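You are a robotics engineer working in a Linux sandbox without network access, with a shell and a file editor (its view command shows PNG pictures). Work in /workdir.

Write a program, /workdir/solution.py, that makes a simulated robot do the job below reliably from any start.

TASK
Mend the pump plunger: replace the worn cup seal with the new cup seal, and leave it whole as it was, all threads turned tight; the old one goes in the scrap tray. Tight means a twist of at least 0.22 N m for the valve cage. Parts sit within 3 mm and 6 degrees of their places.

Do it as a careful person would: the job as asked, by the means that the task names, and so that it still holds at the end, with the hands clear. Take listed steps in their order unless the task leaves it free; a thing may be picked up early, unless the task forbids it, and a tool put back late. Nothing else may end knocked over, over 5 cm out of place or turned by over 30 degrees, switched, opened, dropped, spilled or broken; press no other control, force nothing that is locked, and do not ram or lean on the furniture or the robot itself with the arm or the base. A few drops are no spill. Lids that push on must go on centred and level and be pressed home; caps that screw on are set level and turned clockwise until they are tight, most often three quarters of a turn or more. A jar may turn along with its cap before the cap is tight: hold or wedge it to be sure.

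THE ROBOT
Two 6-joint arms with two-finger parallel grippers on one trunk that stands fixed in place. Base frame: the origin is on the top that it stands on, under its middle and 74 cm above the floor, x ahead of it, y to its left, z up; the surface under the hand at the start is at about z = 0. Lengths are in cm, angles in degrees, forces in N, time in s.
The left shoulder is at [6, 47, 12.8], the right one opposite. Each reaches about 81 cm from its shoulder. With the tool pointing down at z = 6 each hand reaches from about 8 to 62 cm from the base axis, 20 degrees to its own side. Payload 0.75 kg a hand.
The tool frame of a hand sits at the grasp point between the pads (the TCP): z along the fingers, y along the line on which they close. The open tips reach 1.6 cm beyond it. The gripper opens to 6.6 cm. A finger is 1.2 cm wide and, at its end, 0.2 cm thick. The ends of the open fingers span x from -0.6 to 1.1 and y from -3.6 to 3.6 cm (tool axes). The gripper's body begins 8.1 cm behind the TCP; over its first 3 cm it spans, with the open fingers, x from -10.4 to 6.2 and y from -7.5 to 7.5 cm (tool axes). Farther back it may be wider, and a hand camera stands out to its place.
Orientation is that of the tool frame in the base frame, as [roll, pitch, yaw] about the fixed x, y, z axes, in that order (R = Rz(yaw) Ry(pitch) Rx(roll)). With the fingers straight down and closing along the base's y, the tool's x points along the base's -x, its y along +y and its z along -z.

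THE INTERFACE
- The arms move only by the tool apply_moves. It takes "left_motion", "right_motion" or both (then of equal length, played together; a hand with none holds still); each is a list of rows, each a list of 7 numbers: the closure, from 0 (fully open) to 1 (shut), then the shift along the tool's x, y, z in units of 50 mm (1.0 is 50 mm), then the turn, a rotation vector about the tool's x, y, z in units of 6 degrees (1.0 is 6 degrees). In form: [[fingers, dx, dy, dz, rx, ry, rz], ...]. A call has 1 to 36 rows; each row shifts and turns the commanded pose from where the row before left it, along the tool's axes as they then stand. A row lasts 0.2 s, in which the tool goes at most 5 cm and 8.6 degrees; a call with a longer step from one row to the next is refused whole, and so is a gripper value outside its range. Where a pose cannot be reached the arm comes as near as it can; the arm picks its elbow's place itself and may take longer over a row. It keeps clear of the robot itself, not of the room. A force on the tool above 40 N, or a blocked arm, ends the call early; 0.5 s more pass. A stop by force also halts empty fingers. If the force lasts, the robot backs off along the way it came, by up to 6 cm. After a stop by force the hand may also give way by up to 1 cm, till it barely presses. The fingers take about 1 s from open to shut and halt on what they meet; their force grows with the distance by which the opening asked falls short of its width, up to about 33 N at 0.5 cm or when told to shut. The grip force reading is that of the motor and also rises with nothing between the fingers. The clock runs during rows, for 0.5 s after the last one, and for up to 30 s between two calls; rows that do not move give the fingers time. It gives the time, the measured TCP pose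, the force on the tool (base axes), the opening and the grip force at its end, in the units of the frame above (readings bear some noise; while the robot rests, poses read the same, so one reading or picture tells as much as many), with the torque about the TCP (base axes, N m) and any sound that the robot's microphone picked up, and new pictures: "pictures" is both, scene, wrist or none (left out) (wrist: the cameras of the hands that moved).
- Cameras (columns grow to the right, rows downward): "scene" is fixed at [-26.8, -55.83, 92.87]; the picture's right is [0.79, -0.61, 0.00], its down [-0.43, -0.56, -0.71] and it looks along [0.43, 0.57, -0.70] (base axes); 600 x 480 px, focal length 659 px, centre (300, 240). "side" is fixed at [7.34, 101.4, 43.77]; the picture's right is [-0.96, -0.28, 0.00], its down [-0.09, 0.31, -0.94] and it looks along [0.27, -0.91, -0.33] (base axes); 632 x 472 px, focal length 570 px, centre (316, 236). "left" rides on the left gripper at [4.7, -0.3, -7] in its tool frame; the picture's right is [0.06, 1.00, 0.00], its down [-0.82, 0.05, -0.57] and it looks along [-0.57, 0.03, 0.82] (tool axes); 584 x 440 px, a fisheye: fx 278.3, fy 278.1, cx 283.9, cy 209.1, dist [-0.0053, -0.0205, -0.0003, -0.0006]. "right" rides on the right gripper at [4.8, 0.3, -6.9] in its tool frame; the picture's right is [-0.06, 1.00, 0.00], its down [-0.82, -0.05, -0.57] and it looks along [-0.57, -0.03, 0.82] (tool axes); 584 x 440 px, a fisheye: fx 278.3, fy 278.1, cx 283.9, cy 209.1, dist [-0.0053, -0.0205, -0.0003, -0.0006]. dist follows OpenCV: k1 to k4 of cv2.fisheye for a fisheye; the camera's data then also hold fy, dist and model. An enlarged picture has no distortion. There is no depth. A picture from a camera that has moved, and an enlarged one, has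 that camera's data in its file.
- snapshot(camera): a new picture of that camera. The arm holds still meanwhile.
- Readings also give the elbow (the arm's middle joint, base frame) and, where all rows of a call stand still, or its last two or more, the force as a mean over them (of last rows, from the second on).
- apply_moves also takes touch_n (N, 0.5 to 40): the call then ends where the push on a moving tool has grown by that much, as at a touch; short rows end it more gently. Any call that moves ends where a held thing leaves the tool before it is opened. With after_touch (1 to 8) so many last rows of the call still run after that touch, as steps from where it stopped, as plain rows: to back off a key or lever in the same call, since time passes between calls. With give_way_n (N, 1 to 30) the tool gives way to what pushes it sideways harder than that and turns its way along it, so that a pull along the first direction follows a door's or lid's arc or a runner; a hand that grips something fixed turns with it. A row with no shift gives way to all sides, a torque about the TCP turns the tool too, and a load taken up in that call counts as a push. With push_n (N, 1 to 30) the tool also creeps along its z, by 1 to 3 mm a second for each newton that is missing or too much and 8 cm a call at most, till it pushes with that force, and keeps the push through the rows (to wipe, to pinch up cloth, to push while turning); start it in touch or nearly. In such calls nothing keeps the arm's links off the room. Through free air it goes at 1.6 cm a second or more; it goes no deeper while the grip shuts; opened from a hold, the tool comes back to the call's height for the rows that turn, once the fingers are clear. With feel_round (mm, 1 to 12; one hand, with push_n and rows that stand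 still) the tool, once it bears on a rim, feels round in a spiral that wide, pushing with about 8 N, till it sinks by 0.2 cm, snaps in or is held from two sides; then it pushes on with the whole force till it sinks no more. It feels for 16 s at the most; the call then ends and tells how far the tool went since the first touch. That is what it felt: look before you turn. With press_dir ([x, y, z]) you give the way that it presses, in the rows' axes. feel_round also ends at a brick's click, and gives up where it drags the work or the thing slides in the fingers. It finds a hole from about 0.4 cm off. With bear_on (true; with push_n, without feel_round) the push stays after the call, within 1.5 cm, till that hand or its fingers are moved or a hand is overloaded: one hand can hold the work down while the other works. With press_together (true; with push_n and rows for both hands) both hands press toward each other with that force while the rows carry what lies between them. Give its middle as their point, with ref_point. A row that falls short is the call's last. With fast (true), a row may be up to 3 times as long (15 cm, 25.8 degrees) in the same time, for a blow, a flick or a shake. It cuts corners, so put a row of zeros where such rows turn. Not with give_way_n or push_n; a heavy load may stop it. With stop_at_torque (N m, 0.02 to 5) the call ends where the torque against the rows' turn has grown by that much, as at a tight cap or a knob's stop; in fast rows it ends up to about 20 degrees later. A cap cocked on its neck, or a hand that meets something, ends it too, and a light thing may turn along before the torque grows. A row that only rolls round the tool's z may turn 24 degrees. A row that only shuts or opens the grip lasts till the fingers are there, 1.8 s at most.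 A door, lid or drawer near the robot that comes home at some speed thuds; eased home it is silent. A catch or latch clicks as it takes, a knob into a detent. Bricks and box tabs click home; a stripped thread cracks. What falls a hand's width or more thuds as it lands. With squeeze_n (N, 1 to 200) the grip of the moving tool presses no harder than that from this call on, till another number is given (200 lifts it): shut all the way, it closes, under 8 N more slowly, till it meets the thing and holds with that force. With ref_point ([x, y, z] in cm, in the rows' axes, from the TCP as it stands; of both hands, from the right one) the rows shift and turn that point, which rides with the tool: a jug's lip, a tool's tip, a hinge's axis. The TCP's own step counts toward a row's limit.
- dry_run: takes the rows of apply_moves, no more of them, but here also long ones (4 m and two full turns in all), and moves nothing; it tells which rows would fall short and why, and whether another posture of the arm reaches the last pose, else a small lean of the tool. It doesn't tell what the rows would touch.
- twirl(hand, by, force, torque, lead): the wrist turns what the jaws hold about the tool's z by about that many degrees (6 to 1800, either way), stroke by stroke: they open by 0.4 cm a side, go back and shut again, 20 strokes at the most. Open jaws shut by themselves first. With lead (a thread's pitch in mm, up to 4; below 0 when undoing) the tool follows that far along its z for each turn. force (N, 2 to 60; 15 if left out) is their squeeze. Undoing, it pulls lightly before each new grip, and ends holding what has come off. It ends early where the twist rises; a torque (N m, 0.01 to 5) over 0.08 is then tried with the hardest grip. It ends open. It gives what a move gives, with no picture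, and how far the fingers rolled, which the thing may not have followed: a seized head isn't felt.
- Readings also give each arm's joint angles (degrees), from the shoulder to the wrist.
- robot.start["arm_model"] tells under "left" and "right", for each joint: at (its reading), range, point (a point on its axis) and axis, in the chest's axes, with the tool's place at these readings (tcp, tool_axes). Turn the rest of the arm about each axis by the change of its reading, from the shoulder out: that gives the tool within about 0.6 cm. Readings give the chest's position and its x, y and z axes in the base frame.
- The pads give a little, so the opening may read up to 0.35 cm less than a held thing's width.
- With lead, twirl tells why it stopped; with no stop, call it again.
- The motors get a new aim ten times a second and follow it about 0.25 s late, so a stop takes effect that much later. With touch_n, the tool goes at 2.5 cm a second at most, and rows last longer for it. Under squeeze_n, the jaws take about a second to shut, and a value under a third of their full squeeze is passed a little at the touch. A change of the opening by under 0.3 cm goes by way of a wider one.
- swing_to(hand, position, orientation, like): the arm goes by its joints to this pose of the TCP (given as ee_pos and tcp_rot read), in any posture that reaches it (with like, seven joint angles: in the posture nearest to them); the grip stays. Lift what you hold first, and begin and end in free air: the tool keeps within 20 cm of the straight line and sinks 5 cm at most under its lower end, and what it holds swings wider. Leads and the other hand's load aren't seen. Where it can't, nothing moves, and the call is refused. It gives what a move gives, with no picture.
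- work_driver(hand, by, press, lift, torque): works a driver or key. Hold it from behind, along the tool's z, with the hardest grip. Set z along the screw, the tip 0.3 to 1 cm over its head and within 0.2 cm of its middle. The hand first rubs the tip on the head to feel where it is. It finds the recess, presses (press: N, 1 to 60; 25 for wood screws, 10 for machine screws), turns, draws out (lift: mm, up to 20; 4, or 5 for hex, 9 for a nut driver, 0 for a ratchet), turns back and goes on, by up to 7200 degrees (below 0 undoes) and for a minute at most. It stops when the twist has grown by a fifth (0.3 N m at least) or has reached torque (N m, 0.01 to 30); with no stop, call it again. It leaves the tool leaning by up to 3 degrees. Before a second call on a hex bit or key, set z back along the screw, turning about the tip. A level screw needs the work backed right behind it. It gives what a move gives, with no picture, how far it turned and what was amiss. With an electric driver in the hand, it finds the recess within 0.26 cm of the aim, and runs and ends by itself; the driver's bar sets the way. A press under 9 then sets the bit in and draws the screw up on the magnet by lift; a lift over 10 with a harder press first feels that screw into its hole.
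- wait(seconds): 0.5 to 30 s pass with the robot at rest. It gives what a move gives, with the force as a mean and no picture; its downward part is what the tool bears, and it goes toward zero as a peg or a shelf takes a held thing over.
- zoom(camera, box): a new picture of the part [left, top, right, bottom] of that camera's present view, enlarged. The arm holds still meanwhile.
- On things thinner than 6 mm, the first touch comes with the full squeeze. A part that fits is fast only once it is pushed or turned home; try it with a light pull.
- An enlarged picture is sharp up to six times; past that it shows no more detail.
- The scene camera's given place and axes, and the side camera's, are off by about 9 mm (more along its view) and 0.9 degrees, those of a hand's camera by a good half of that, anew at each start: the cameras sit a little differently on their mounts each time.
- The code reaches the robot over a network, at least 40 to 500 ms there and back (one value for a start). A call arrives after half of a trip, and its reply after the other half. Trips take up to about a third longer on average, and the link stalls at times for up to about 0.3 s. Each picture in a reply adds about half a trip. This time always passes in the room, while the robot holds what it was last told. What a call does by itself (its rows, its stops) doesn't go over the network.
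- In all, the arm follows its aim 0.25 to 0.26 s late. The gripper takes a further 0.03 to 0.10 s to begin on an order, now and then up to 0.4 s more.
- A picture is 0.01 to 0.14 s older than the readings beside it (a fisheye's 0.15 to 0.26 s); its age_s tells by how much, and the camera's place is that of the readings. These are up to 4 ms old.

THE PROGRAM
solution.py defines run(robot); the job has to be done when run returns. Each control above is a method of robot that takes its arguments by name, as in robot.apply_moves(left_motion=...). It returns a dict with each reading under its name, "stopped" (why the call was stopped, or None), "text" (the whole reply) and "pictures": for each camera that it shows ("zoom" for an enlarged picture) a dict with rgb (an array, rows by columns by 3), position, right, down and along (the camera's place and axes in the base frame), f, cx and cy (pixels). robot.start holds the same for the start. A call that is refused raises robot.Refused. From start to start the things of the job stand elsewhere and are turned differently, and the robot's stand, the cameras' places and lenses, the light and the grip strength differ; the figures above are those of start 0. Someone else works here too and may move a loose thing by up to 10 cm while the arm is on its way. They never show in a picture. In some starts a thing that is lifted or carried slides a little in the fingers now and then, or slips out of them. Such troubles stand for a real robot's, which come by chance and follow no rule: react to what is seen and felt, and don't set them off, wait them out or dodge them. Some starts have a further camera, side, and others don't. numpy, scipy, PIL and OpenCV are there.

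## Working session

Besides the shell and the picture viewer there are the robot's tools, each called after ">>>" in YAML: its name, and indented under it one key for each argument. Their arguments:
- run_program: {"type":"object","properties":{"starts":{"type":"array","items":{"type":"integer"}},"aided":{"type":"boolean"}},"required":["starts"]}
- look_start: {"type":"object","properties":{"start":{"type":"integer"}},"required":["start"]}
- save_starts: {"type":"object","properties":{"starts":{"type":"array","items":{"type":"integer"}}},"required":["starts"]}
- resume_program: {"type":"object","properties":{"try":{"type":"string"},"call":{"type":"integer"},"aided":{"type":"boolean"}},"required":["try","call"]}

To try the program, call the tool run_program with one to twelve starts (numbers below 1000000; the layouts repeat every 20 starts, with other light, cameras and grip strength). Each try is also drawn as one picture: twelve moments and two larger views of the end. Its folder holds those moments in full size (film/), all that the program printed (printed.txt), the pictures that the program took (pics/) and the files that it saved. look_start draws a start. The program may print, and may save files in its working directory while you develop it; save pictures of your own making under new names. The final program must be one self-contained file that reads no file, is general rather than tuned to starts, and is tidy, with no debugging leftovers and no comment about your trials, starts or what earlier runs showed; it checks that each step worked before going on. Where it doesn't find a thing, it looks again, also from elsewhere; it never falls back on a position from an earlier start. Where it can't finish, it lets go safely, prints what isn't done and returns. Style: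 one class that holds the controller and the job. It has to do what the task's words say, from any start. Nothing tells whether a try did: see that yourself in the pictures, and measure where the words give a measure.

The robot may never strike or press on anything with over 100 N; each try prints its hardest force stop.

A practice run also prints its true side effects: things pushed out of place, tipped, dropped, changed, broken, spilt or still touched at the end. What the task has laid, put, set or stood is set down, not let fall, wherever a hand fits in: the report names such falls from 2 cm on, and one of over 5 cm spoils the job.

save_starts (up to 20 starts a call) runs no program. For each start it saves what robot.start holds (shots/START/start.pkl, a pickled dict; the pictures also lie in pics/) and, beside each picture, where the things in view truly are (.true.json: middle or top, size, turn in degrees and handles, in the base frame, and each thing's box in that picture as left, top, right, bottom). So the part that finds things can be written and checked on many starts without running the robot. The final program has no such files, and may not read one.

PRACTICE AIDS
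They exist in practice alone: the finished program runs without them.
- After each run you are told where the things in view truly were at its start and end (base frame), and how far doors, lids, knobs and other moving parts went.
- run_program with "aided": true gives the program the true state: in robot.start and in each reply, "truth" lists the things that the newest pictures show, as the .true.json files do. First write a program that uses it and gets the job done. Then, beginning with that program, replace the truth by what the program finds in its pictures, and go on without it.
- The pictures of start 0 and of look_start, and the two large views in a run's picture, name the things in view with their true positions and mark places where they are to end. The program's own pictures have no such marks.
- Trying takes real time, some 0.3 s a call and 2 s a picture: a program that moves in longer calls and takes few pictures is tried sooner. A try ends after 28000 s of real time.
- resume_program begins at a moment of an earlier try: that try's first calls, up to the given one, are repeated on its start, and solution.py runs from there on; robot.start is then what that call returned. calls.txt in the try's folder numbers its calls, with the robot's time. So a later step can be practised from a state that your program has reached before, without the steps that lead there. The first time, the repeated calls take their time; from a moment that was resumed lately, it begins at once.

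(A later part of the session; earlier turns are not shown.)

View /workdir/pics/v.png

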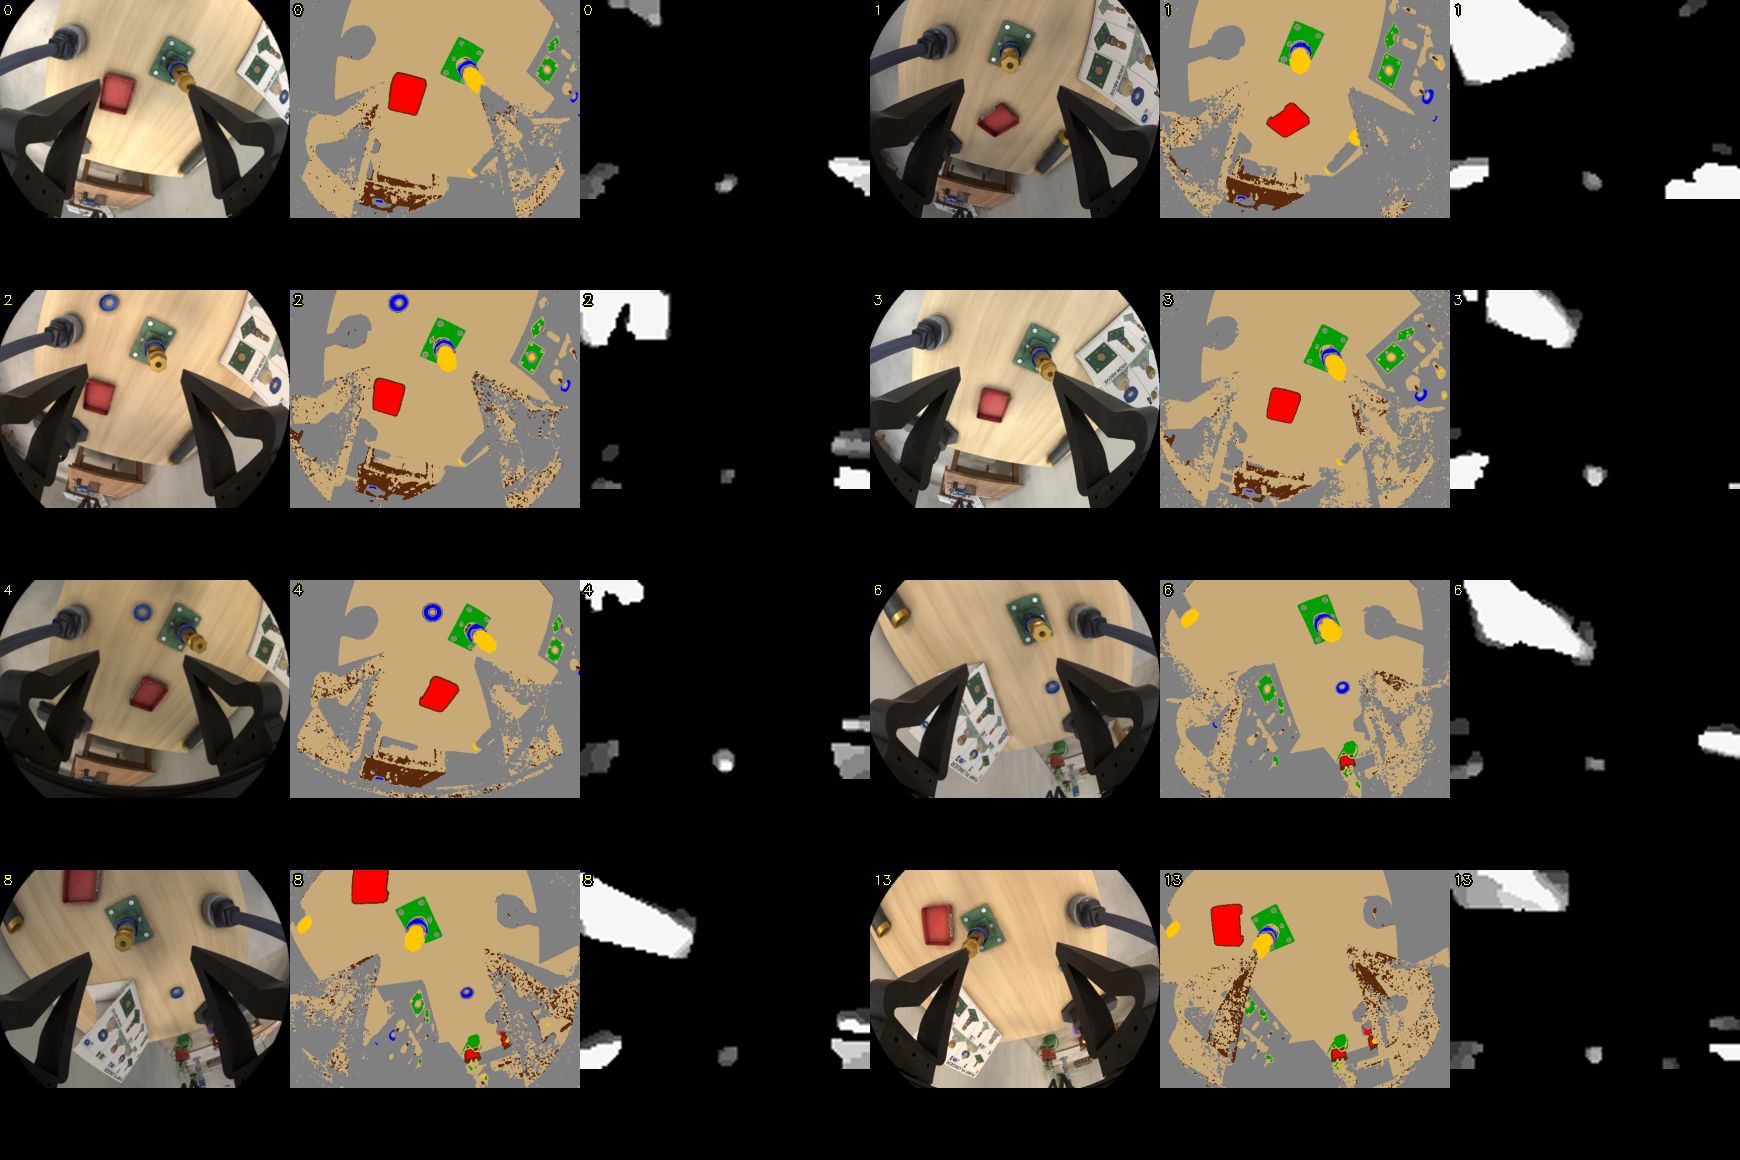

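```bash
cd /workdir; ls; ls src tools; cat src/a_head.py
```

```text
__pycache__
pics
runs
shots
solution.py
src
start0
tools
src:
a_head.py
b_move.py
c_see.py
d_parts.py
dev.py
e_room.py
exp1.py
exp2.py
exp3.py
exp4.py

tools:
base0.py
build.sh
kin.py
lags.py
lg.sh
mont.py
off.py
trk0.py
vw.py
"""Replaces the worn cup seal of the pump plunger. Lengths are in cm."""
import cv2
import numpy as np
from scipy.ndimage import gaussian_filter, gaussian_filter1d, maximum_filter
from scipy.spatial.distance import cdist
from scipy.spatial.transform import Rotation


class PlungerRepair:
    HANDS = ("left", "right")
    JOINTS = [0, 1, 3, 4, 5, 6]
    UP = np.array([0, 0, 1.0])

    # The gripper: tips beyond the TCP, middle of the pads, widest opening, and the opening asked in a grip.
    TIP, PAD, SPAN, SHUT = 1.6, 0.3, 6.6, 2.3
    WRIST, STRETCH = 20.0, 59.3
    # How far the gripper stands out from its axis at each height above its tips.
    BULK = np.array([[0, 7, 8, 40], [3.6, 7, 10.6, 11]])

    # Expected spread of an arm's errors: joint offsets, sag, camera shift, camera turn, base shift.
    ARM_SPREAD = np.r_[np.radians([2, 1.5, 1.5, 4, 3, 3, .015, .015]), [.8] * 3, np.radians([.4] * 3), [.15] * 3]
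    PLATE_SPREAD = np.array([5, 5, .15, .3])

    # Yellowness and greenness of each material, measured from the table's.
    COLOURS = {"wood": (0, 0), "brass": (.46, .33), "grey": (-.45, -.12), "blue": (-1.57, -.22),
               "brown": (.03, -.18), "red": (.5, -.95), "green": (-.7, .45)}

    # Each part: its section (radius, height), the corners of it that show as edges, its colour,
    # its width between the jaws and the height of the fingertips above its foot.
    SEAL = {"section": [(1.15, .05), (2.4, 0), (2.54, 1.15), (2.4, 1.4), (2, .4), (1.15, .38)], "edges": [0, 1, 2, 3, 5],
            "colour": "blue", "width": 5.02, "tips": .35}
    PARTS = {
        "new seal": SEAL,
        "sound seal": SEAL,
        "worn seal": dict(SEAL, section=[(1.17, .05), (2.4, 0), (2.5, 1.2), (2.47, 1.4), (2, .4), (1.17, .38)], colour="brown"),
        "spacer": {"section": [(1.15, .17), (1.9, 0), (1.9, 1.58), (2.3, 1.58), (2.3, 2.6), (1.155, 2.6)],
                   "edges": [0, 1, 3, 4, 5], "colour": "brass", "width": 4.6, "tips": 1.4},
        "pressure ring": {"section": [(1.15, .16), (1.9, 0), (1.9, 2), (1.15, 1.84)],
                          "edges": [0, 1, 2, 3], "colour": "grey", "width": 3.8, "tips": 1.25},
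        "valve cage": {"section": [(1.1, .1), (1.9, 0), (1.9, 1.4), (1.15, 1.4), (1.15, 4.35), (1.9, 4.35), (1.9, 4.95),
                                   (1.45, 4.95), (1.45, 7.1), (.6, 7.1), (.6, 4.35), (1.1, 4.35)],
                       "edges": [1, 2, 5, 6, 9], "colour": "brass", "width": 2.92, "tips": 5.5}}
    CAGE = "valve cage"
    SEATS = (3.8, 4.2, 6.8, 7.2, 9.2)
    STEM_TOP, CAGE_TOP, HEX = 12.0, 16.3, 1.7
    THREAD, PITCH = 0.8, 0.2
    TRAY, TRAY_FLOOR = np.array([6.5, 5.0, 2.8]), 0.4
    # The twist to be read at the wrist, whose own friction shows in it, for a cage tight beyond 0.22 N m.
    TIGHT = 0.42

    def __init__(self, robot):
        self.robot = robot
        self.state = robot.start
        self.arms = {h: self.build_arm(h) for h in self.HANDS}
        self.aim = {h: self.read(h) for h in self.HANDS}
        self.grip = {h: 0.0 for h in self.HANDS}
        self.error = {h: np.zeros(17) for h in self.HANDS}
        self.mount = {h: np.linalg.inv(self.read(h)) @ self.camera_pose(robot.start["pictures"][h]) for h in self.HANDS}
        self.wood = {}
        self.sightings = []
        self.fixtures = np.zeros((0, 3))
        self.plate = self.tray = None
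        self.seat = {}
        self.place = {}
        self.held = {}
        self.working = None

    # ---- geometry ----

    @staticmethod
    def turn(vector):
        return cv2.Rodrigues(np.asarray(vector, float))[0]

    @staticmethod
    def turn_vector(matrix):
        return Rotation.from_matrix(matrix).as_rotvec()

    @staticmethod
    def pose(position=(0, 0, 0), axes=np.eye(3)):
        pose = np.eye(4)
        pose[:3, :3], pose[:3, 3] = axes, position
        return pose

    @staticmethod
    def carry(pose, points):
        return np.asarray(points) @ pose[:3, :3].T + pose[:3, 3]

    def nudged(self, pose, shift=(0, 0, 0), turn=(0, 0, 0)):
        """The pose shifted, and turned about its own origin, in base axes."""
        return self.pose(pose[:3, 3] + shift, self.turn(turn) @ pose[:3, :3])

    def gap(self, goal, pose):
        """The shift and turn, in base axes, that take pose to goal."""
        return np.r_[goal[:3, 3] - pose[:3, 3], self.turn_vector(goal[:3, :3] @ pose[:3, :3].T)]

    # ---- arm model ----

    def build_arm(self, hand):
        model = self.robot.start["arm_model"][hand]
        chest = self.pose(self.robot.start["chest position"], np.transpose(self.robot.start["chest axes"]))
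        axes = np.array(model["axis"])[self.JOINTS] @ chest[:3, :3].T
        tool = Rotation.from_matrix(np.transpose(model["tool_axes"])).as_matrix()
        return {"at": np.radians(model["at"])[self.JOINTS],
                "range": np.radians(model["range"])[self.JOINTS],
                "points": self.carry(chest, np.array(model["point"])[self.JOINTS]),
                "axes": axes / np.linalg.norm(axes, axis=1)[:, None],
                "tool": chest @ self.pose(model["tcp"], tool)}

    def forward(self, hand, angles):
        """The tool's pose at these joint angles, and its Jacobian."""
        arm, chain, axes, points = self.arms[hand], np.eye(4), [], []
        for axis, point, angle in zip(arm["axes"], arm["points"], angles - arm["at"]):
            axes.append(chain[:3, :3] @ axis)
            points.append(self.carry(chain, point))
            turn = self.turn(axis * angle)
            chain = chain @ self.pose(point - turn @ point, turn)
        tool = chain @ arm["tool"]
        return tool, np.vstack([np.cross(axes, tool[:3, 3] - points).T, np.transpose(axes)])

    def inverse(self, hand, pose):
        """The joint angles, elbow up, that bring the tool to or near this pose."""
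        angles = self.arms[hand]["at"].copy()
        weight = np.repeat([1, 20], 3)
        for _ in range(40):
            tool, jacobian = self.forward(hand, angles)
            jacobian = jacobian * weight[:, None]
            miss = self.gap(pose, tool) * weight
            if np.abs(miss).max() < 1e-3:
                break
            if abs(miss[3:] @ tool[:3, 2]) > 10:
                angles[5] += miss[3:] @ jacobian[3:, 5] / 400
                continue
            step = np.linalg.solve(jacobian.T @ jacobian + .05 * np.eye(6), jacobian.T @ miss)
            angles += step * min(1, .4 / np.abs(step).max())
            angles[2] = max(angles[2], np.radians(13))
        angles[5] = (angles[5] + np.pi) % (2 * np.pi) - np.pi
        return angles

    def joint_errors(self, hand, angles):
        """How the offsets and the sag under the arm's weight show in each joint (6 x 8)."""
        levers = self.forward(hand, angles)[1][2]
        sag = np.zeros((6, 2))
        sag[1, 0], sag[2, 1] = levers[1] + 45, levers[2] + 29
        return np.hstack([np.eye(6), sag])

    def read(self, hand):
        axes = Rotation.from_euler("xyz", self.state[hand + "_tcp_rot"], degrees=True).as_matrix()
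        return self.pose(self.state[hand + "_ee_pos"], axes)

    def corrected(self, hand, pose, sign=1):
        """The true pose for a read one, or with sign -1 the read pose for a true one."""
        angles = self.inverse(hand, pose)
        offset = self.joint_errors(hand, angles) @ self.error[hand][:8]
        change = self.forward(hand, angles + sign * offset)[0] @ np.linalg.inv(self.forward(hand, angles)[0])
        return self.nudged(change @ pose, sign * self.error[hand][14:])

    def tool(self, hand):
        return self.corrected(hand, self.read(hand))

    def true_mount(self, hand):
        return self.nudged(self.mount[hand], self.error[hand][8:11], self.error[hand][11:14])

    def shoulder(self, hand):
        return self.arms[hand]["points"][1]

    def outward(self, hand, position):
        """The level direction from the shoulder to a position."""
        way = np.r_[np.asarray(position)[:2] - self.shoulder(hand)[:2], 0]
        return way / np.linalg.norm(way)

    def downward(self, hand, position, twist=0.0):
        """The tool pointing down, its camera toward the shoulder, then turned anticlockwise by twist degrees."""
        x = self.turn([0, 0, np.radians(twist)]) @ -self.outward(hand, position)
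        return self.pose(position, np.column_stack([x, np.cross([0, 0, -1], x), [0, 0, -1]]))

    def twist(self, hand, pose):
        """A pose's turn about the vertical, in degrees, as downward() takes it."""
        back = -self.outward(hand, pose[:3, 3])
        return np.degrees(np.arctan2(np.cross(back, pose[:3, 0])[2], back @ pose[:3, 0]))

    def distance(self, hand, position):
        return np.linalg.norm(np.asarray(position)[..., :2] - self.shoulder(hand)[:2], axis=-1)

    def nearest(self, position):
        return min(self.HANDS, key=lambda hand: self.distance(hand, position))

    def other(self, hand):
        return self.HANDS[hand == "left"]

    def in_reach(self, hand, position):
        """The position, drawn in toward the shoulder if the tool cannot point down there."""
        most = np.sqrt(self.STRETCH ** 2 - (position[2] + self.WRIST - self.shoulder(hand)[2]) ** 2)
        return position - self.outward(hand, position) * max(self.distance(hand, position) - most, 0)

    def calibrate(self):
        """Fits both arms' errors and the base plate's pose to all sightings of the plate and the fingertips."""
        spread = np.r_[self.ARM_SPREAD, self.ARM_SPREAD, self.PLATE_SPREAD]
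        for _ in range(4):
            values = np.r_[self.error["left"], self.error["right"], 0, 0, self.plate[2, 3], 0]
            normal, slope = np.diag(spread ** -2.0), values / spread ** 2
            for hand, angles, seen, weight in self.sightings:
                mount, error = self.true_mount(hand), self.error[hand]
                rows = np.zeros((6, len(spread)))
                own = rows[:, 17 * self.HANDS.index(hand):][:, :17]
                tool = expected = np.eye(4)
                if angles is not None:
                    errors = self.joint_errors(hand, angles)
                    tool, jacobian = self.forward(hand, angles + errors @ error[:8])
                    expected = self.nudged(self.plate, -error[14:])
                found = tool @ mount @ seen
                if angles is not None:
                    jacobian[:3] += np.cross(jacobian[3:].T, found[:3, 3] - tool[:3, 3]).T
                    own[:, :8], own[:3, 14:] = jacobian @ errors, np.eye(3)
                    rows[[0, 1, 2, 5], [34, 35, 36, 37]] = -1
                own[:3, 8:11] = own[3:, 11:14] = tool[:3, :3]
                own[:3, 11:14] = np.cross(tool[:3, :3].T, found[:3, 3] - (tool @ mount)[:3, 3]).T
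                miss = self.gap(found, expected)
                trust = weight / (1 + miss @ weight @ miss / 400) ** .5
                normal += rows.T @ trust @ rows
                slope += rows.T @ trust @ miss
            step = -np.linalg.solve(normal, slope)
            self.error = {"left": self.error["left"] + step[:17], "right": self.error["right"] + step[17:34]}
            self.plate = self.nudged(self.plate, step[34:37], [0, 0, step[37]])
            if np.abs(step / spread).max() < .02:
                break
```

```bash
cd /workdir; cat src/b_move.py src/c_see.py
```

```text
    # ---- motion ----

    def row(self, hand, aim):
        """The row that takes the commanded pose to aim."""
        step = np.linalg.inv(self.aim[hand]) @ aim
        self.aim[hand] = aim
        return [float(v) for v in (self.grip[hand], *step[:3, 3] / 5, *np.degrees(self.turn_vector(step[:3, :3])) / 6)]

    def send(self, hand, aims, **options):
        """Plays commanded poses, one a row; False if the robot stopped early."""
        for first in range(0, len(aims), 36):
            rows = [self.row(hand, aim) for aim in aims[first:first + 36]]
            self.state = self.robot.apply_moves(**{hand + "_motion": rows}, **options)
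            if self.state["stopped"]:
                self.aim[hand] = self.read(hand)
                return False
        return True

    def line(self, hand, start, end, pace):
        """Poses on a straight line, pace cm a row, the wrist turning within its range."""
        first, last = self.inverse(hand, start), self.inverse(hand, end)

        def axes(part):
            return self.forward(hand, first + (last - first) * part)[0][:3, :3]

        swing = 6 * max(np.linalg.norm(self.turn_vector(axes(k / 6).T @ axes((k + 1) / 6))) for k in range(6))
        count = int(max(np.linalg.norm(end[:3, 3] - start[:3, 3]) / pace, np.degrees(swing) / 7)) + 1
        rest = np.array([self.turn_vector(start[:3, :3] @ axes(0).T), self.turn_vector(end[:3, :3] @ axes(1).T)])
        return [self.pose(start[:3, 3] * (1 - part) + end[:3, 3] * part, self.turn([1 - part, part] @ rest) @ axes(part))
                for part in np.arange(1, count + 1) / count]

    def friction(self, hand, angles):
        """By how much each joint's command must lead to move it down or up its scale."""
        lever = -self.forward(hand, angles)[1][2, 1]
        return np.radians([[-.1, -.55 - .022 * lever, -.35, -.1, -.2, -.1], [.05, .25, .25, .15, .15, .1]])

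    def go(self, hand, *goals, pace=2.5):
        """Moves through true poses; the command leads each joint by its friction."""
        path = [self.read(hand)]
        for goal in goals:
            path += self.line(hand, path[-1], self.corrected(hand, goal, -1), pace)
        angles = [self.inverse(hand, pose) for pose in path]
        lead, aims = self.inverse(hand, self.aim[hand]) - angles[0], [self.aim[hand]]
        for before, after in zip(angles, angles[1:]):
            step, band = after - before, self.friction(hand, after)
            inside = np.clip(lead, *band)
            fading = np.exp(-np.degrees(np.abs(step)) / np.where((lead - inside) * step > 0, 3, .3))
            lead = np.clip(inside + [1, 4, 1, 1, 1, 1] * step, *band) + (lead - inside) * fading
            aim = self.forward(hand, after + lead)[0]
            short = (np.linalg.norm(self.gap(aim, aims[-1]).reshape(2, 3), axis=1) < [4.9, np.radians(8.4)]).all()
            aims += [aim] if short else self.line(hand, aims[-1], aim, 4)
        return self.send(hand, aims[1:] + aims[-1:])

    def settle(self, hand, goal, across=.1, along=.2, tries=6):
        """Works the tool through the joints' friction to a true pose."""
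        for _ in range(tries):
            lack = self.gap(goal, self.tool(hand))
            if np.hypot(*lack[:2]) < across and abs(lack[2]) < along and np.degrees(np.linalg.norm(lack[3:])) < 1.2:
                return True
            self.go(hand, goal, pace=1.0)
        return False

    def roll(self, hand, degrees, rise=0.0, pace=23.0, **options):
        """Turns the tool about its own axis, anticlockwise as seen from behind it."""
        count = int(abs(degrees) / pace) + 1
        start = self.aim[hand]
        return self.send(hand, [start @ self.pose([0, 0, -rise * part], self.turn([0, 0, -np.radians(degrees) * part]))
                                for part in np.arange(1, count + 1) / count], **options)

    def set_fingers(self, hand, opening, **options):
        self.grip[hand] = float(np.clip(1 - opening / self.SPAN, 0, 1))
        return self.send(hand, [self.aim[hand]] * 2, **options)
    # ---- cameras ----

    def camera_pose(self, picture):
        axes = np.column_stack([picture["right"], picture["down"], picture["along"]])
        return self.pose(picture["position"], Rotation.from_matrix(axes).as_matrix())

    def posed(self, view):
        """The view with the true poses of its hand and camera."""
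        tool = self.corrected(view["hand"], view["read"])
        return dict(view, tool=tool, pose=tool @ self.true_mount(view["hand"]))

    def view(self, hand, picture):
        """A picture with its camera's pose and, for each pixel, its tones and the material it is most like."""
        image = picture["rgb"].astype(np.float32)
        tones = np.log(cv2.GaussianBlur(image, (0, 0), .8) + 8) @ np.float32([[1 / 3, 1, -1], [1 / 3, 0, 2], [1 / 3, -1, -1]])
        if hand not in self.wood:
            self.wood[hand] = np.median(tones[(tones > [4.2, .22, 0]).all(2)], 0)
        tones -= self.wood[hand]
        unlike = [(tones[..., 1] - yellow) ** 2 + 5 * (tones[..., 2] - green) ** 2 for yellow, green in self.COLOURS.values()]
        return self.posed(dict(picture, hand=hand, image=image, tones=tones * np.float32([45, 70, 50]), material=np.argmin(unlike, 0),
                               read=self.camera_pose(picture) @ np.linalg.inv(self.mount[hand]), opening=self.state[hand + "_opening"]))

    def look(self, hand):
        return self.view(hand, self.robot.snapshot(camera=hand)["pictures"][hand])

    def look_at(self, hand, points, margin=12):
        """An enlarged picture of these points from a hand's camera."""
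        lens = dict(self.robot.start["pictures"][hand], pose=self.tool(hand) @ self.true_mount(hand))
        pixels, size = self.project(lens, np.asarray(points)), np.array(lens["rgb"].shape[1::-1])
        low = np.clip(pixels.min(0) - margin, 0, size - 60)
        high = np.clip(pixels.max(0) + margin, low + 60, size)
        return self.view(hand, self.robot.zoom(camera=hand, box=[int(v) for v in (*low, *high)])["pictures"]["zoom"])

    @staticmethod
    def project(view, points):
        local = (points - view["pose"][:3, 3]) @ view["pose"][:3, :3]
        if view.get("model") == "fisheye":
            radius = np.hypot(local[..., 0], local[..., 1]) + 1e-9
            angle = np.minimum(np.arctan2(radius, local[..., 2]), 1.4)
            scale = angle * np.polyval([*view["dist"][::-1], 1], angle ** 2) / radius
        else:
            scale = 1 / np.maximum(local[..., 2], 1e-3)
        return local[..., :2] * scale[..., None] * [view["f"], view.get("fy", view["f"])] + [view["cx"] - .5, view["cy"] - .5]

    @staticmethod
    def sample(image, pixels):
        pixels = np.clip(pixels, -9, 9999).astype(np.float32)
        return cv2.remap(image, pixels[..., 0], pixels[..., 1], cv2.INTER_LINEAR, borderMode=cv2.BORDER_REPLICATE)

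    @staticmethod
    def framed(view, pixels, margin=3):
        return ((pixels > margin) & (pixels < np.array(view["rgb"].shape[1::-1]) - 1 - margin)).all(-1)

    def coloured(self, view, *colours):
        return np.isin(view["material"], [list(self.COLOURS).index(colour) for colour in colours]).astype(np.uint8)

    @staticmethod
    def grid(height, step=1.0):
        """Points all over the work area at one height."""
        x, y = np.meshgrid(np.arange(-6, 66, step), np.arange(-52, 52.1, step), indexing="ij")
        return np.dstack([x, y, np.full_like(x, height)])

    def seen_through(self, view, mask, points):
        """The mask's value in the direction of each point; nought outside the picture."""
        pixels = self.project(view, points)
        return self.sample(mask.astype(np.float32), pixels) * self.framed(view, pixels)

    def patches(self, view, colour, radius, height):
        """The middles of patches of this colour and about this size that lie on the table, the best first."""
        points = self.grid(height, .4)
        mask = self.coloured(view, colour)
        if colour in ("grey", "brown"):
            mask &= (view["tones"][..., 0] < -22) if colour == "brown" else (view["tones"][..., 0] > -45)
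        own, wood = (self.seen_through(view, m, points) for m in (mask, self.coloured(view, "wood", "red", "green")))
        inner = gaussian_filter(own, .7 * radius / .4)
        score = (inner - gaussian_filter(own, 1.6 * radius / .4)) * gaussian_filter(wood, 1.6 * radius / .4) ** 2
        peaks = (inner == maximum_filter(inner, int(radius / .4) | 1)) & (score > .02)
        return points[peaks][np.argsort(-score[peaks])]

    # ---- outlines: rows of point, direction along the edge, and the colour that fades across it ----

    @staticmethod
    def polygon(corners, count, colour=(0, 0, 0), closed=True):
        corners = np.asarray(corners, float)
        sides = (np.roll(corners, -1, 0) - corners)[:len(corners) - (not closed)]
        parts = np.arange(1, count + 1) / (count + 1)
        points = (corners[:len(sides), None] + sides[:, None] * parts[:, None]).reshape(-1, 3)
        return np.hstack([points, np.repeat(sides, count, 0), np.tile(colour, (len(points), 1))])

    @staticmethod
    def circle(radius, height, count):
        angles = np.arange(count) * 2 * np.pi / count
        return np.column_stack([radius * np.cos(angles), radius * np.sin(angles), np.full(count, height)])

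    @staticmethod
    def hidden(points, eye, cylinders):
        """Which points lie behind upright cylinders (radius, foot, top) about the origin."""
        ray, result = eye - points, np.zeros(len(points), bool)
        nearest = -(points[:, :2] * ray[:, :2]).sum(1) / (ray[:, :2] ** 2).sum(1)
        for radius, foot, top in cylinders:
            enter, leave = np.sort(np.clip((np.array([[foot], [top]]) - points[:, 2]) / (ray[:, 2] + 1e-9), 0, 1), 0)
            passing = points[:, :2] + np.clip(nearest, enter, leave)[:, None] * ray[:, :2]
            result |= (np.linalg.norm(passing, axis=1) < radius) & (leave > enter)
        return result

    def behind_fingers(self, view, points):
        """Which points the fingers hide from their own camera."""
        into_tool = np.linalg.inv(view["tool"])
        eye, points = self.carry(into_tool, view["pose"][:3, 3]), self.carry(into_tool, points)
        back = np.arange(-.1, 7, .1)
        part = (self.TIP - back - eye[2]) / np.maximum(points[:, 2:] - eye[2], .1)
        x, y = eye[0] + part * (points[:, :1] - eye[0]), eye[1] + part * (points[:, 1:2] - eye[1])
        depth = np.abs(y) - view["opening"] / 2
        return ((part < 1) & (depth > -.08) & (depth < .25 + .48 * back)
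                & (x > -.25 - .33 * back) & (x < .98 + .2 * back)).any(1)

    def behind_hand(self, view, points):
        """Which points the fingers, or the part in them, hide."""
        result = self.behind_fingers(view, points)
        if view["hand"] in self.held:
            name, hold = self.held[view["hand"]]
            into_part = np.linalg.inv(view["tool"] @ hold)
            radius, height = self.size(name)
            result |= self.hidden(self.carry(into_part, points), self.carry(into_part, view["pose"][:3, 3]), [(radius + .15, -.1, height)])
        return result

    def finger_outline(self, opening):
        edges = []
        for side in (1, -1):
            front, back = np.array([.86, opening / 2, self.TIP]), np.array([-.14, opening / 2, self.TIP])
            outer = front + [0, .134, 0]
            for line in ((outer + [.25, .6, -1.3], outer), (front, back), (back, back + [-.52, .133, -1.6])):
                edges.append(self.polygon((np.array(line) * [1, side, 1])[::side], 10, (-1, 0, 0), closed=False))
        return np.vstack(edges)

    def plate_outline(self):
        edges = [self.polygon(np.array([[1, 1, 1], [-1, 1, 1], [-1, -1, 1], [1, -1, 1]]) * [4.484, 6.488, .66], 30, (-.92, 1, 0))]
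        for x in (-3, 3):
            for y in (-5, 5):
                edges.append(self.polygon(self.circle(.707, 1.31, 6) + [x, y, 0], 2, (1, 0, 0)))
        return np.vstack(edges)

    def edge_normals(self, view, pose, edges):
        pixels = self.project(view, self.carry(pose, edges[:, :3]))
        along = self.project(view, self.carry(pose, edges[:, :3] + 1e-3 * edges[:, 3:6])) - pixels
        return pixels, along[:, ::-1] * [-1, 1] / (np.linalg.norm(along, axis=1)[:, None] + 1e-12)

    def find_edges(self, image, pixels, normals, colours, reach):
        """For each pixel the offset along its normal to the best edge within reach, and that edge's strength."""
        offsets = np.arange(-reach - 3, reach + 3.1, .5)
        profile = self.sample(image, pixels[:, None] + normals[:, None] * offsets[:, None])
        fading = -2 * gaussian_filter1d(profile, 1.8, axis=1, order=1)
        strength = np.where(colours.any(1)[:, None], (fading * colours[:, None]).sum(2), np.linalg.norm(fading, axis=2))
        before, middle, after = strength[:, 5:-7], strength[:, 6:-6], strength[:, 7:-5]
        peaks = np.where((middle >= before) & (middle >= after), middle, 0)
        best = np.arange(len(pixels)), (peaks / (1 + (offsets[6:-6] / reach) ** 2)).argmax(1)
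        fine = (before[best] - after[best]) / (4 * (before[best] - 2 * middle[best] + after[best]) - 1e-9)
        return offsets[6:-6][best[1]] + np.clip(fine, -.5, .5), peaks[best]

    def fit(self, view, outline, pose, stiffness, reaches):
        """Fits a thing's pose so that its outline (a function of the pose) lies on the picture's edges.

        Gives the pose, its information matrix and the share of the outline that was found."""
        guess, information, share = pose, np.zeros((6, 6)), 0.0
        for reach in reaches:
            edges = outline(pose)
            edges = edges[self.framed(view, self.project(view, self.carry(pose, edges[:, :3])))]
            if len(edges) < 12:
                return pose, information, 0.0
            pixels, normals = self.edge_normals(view, pose, edges)
            offsets, strength = self.find_edges(view["image"], pixels, normals, edges[:, 6:], reach)
            found = strength > 2
            if found.sum() < 12:
                return pose, information, 0.0
            edges, normals = edges[found], normals[found]
            targets = (pixels[found] * normals).sum(1) + offsets[found]
            for floor in (reach / 2, reach / 4, .5, .5):
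                points = self.carry(pose, edges[:, :3])
                across = (self.project(view, points + np.eye(4, 3)[:, None] * 1e-3) * normals).sum(2)
                miss, slope = across[3] - targets, (across[:3] - across[3]).T * 1e3
                rows = np.hstack([slope, np.cross(points - pose[:3, 3], slope)])
                weight = 1 / (max(floor, 1.5 * np.median(np.abs(miss))) ** 2 + miss ** 2)
                information = rows.T @ (rows * weight[:, None])
                step = np.linalg.solve(information + stiffness, stiffness @ self.gap(guess, pose) - rows.T @ (weight * miss))
                pose = self.nudged(pose, step[:3], step[3:])
            share = (np.abs(miss) < 1.3).sum() / len(found)
        return pose, information, share

    def fit_patch(self, view, colour, outline, pose):
        """Fits a flat thing's pose roughly to the largest patch of its colour."""
        mask = cv2.morphologyEx(self.coloured(view, colour), cv2.MORPH_OPEN, np.ones((3, 3)))
        count, labels, stats, _ = cv2.connectedComponentsWithStats(mask)
        if count < 2:
            return pose
        hull = cv2.convexHull(cv2.findNonZero((labels == 1 + stats[1:, cv2.CC_STAT_AREA].argmax()).astype(np.uint8)))
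        filled = cv2.fillConvexPoly(np.zeros_like(view["image"]), hull, (0, 50, -50))
        seen = np.argwhere(filled[..., 1]).mean(0)[::-1]
        shift = (seen - self.project(view, pose[:3, 3])) / view["f"] * ((pose - view["pose"])[:3, 3] @ view["pose"][:3, 2])
        pose = self.nudged(pose, view["pose"][:3, :2] @ shift)
        return self.fit(dict(view, image=filled), outline, pose, self.stiffness(2, [2, 2, 30]), (60, 40, 25, 12))[0]

    def levelled(self, pose, height):
        """The pose stood upright at this height."""
        return self.pose([*pose[:2, 3], height], self.turn(self.UP * np.arctan2(pose[1, 0], pose[0, 0])))

    @staticmethod
    def stiffness(cm, degrees):
        return np.diag(np.r_[np.broadcast_to(cm, 3), np.radians(np.broadcast_to(degrees, 3))] ** -2.0)

    # ---- calibration ----

    def record(self, hand, view, angles, pose, information):
        spread = 4 * np.linalg.inv(information + self.stiffness(10, 30)) + np.linalg.inv(self.stiffness(.025, .06))
        self.sightings.append((hand, angles, np.linalg.inv(view["pose"]) @ pose, np.linalg.inv(spread)))
        self.calibrate()

    def sight_fingers(self, hand):
        """Finds the fingertips in their own camera, which tells where that camera sits."""
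        edges = self.finger_outline(self.state[hand + "_opening"])
        view = dict(self.look_at(hand, self.carry(self.tool(hand), edges[:, :3]), 45), pose=self.true_mount(hand))
        fits = [self.fit(view, lambda _: edges, self.pose([x, y, 0]), self.stiffness(1, .4), (50, 25, 12, 6, 3))
                for x in (-.8, 0, .8) for y in (-.8, 0, .8)]
        pose, information, share = max(fits, key=lambda fit: fit[2])
        if share > .6:
            self.record(hand, view, None, pose, information)
        return share > .6

    def sight_plate(self, hand, guess=None, yaws=(0,)):
        """Finds the base plate in a hand's camera, from a rough guess if one is given, and refines the calibration by it."""
        edges = self.plate_outline()
        stack = [(2.7, 3.2, 8.3), (2.0, 8.3, self.CAGE_TOP)]
        starts = [self.plate if guess is None else guess]
        view = self.look_at(hand, self.carry(starts[0], edges[:, :3]), 14 if guess is None else 35)

        def outline(pose):
            eye = self.carry(np.linalg.inv(pose), view["pose"][:3, 3])
            return edges[~self.hidden(edges[:, :3], eye, stack) & ~self.behind_hand(view, self.carry(pose, edges[:, :3]))]

        if guess is not None:
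            starts = [self.fit_patch(view, "green", outline, self.nudged(guess, turn=self.UP * np.radians(yaw))) for yaw in yaws]
        fits = [self.fit(view, outline, start, self.stiffness(1, 2), (12, 6, 3, 3)) for start in starts]
        pose, information, share = max(fits, key=lambda fit: fit[2])
        if share < .7 or len(outline(pose)) < 50:
            return False
        if self.plate is None:
            self.plate = self.levelled(pose, 0)
        self.record(hand, view, self.inverse(hand, view["read"]), pose, information)
        return True
```

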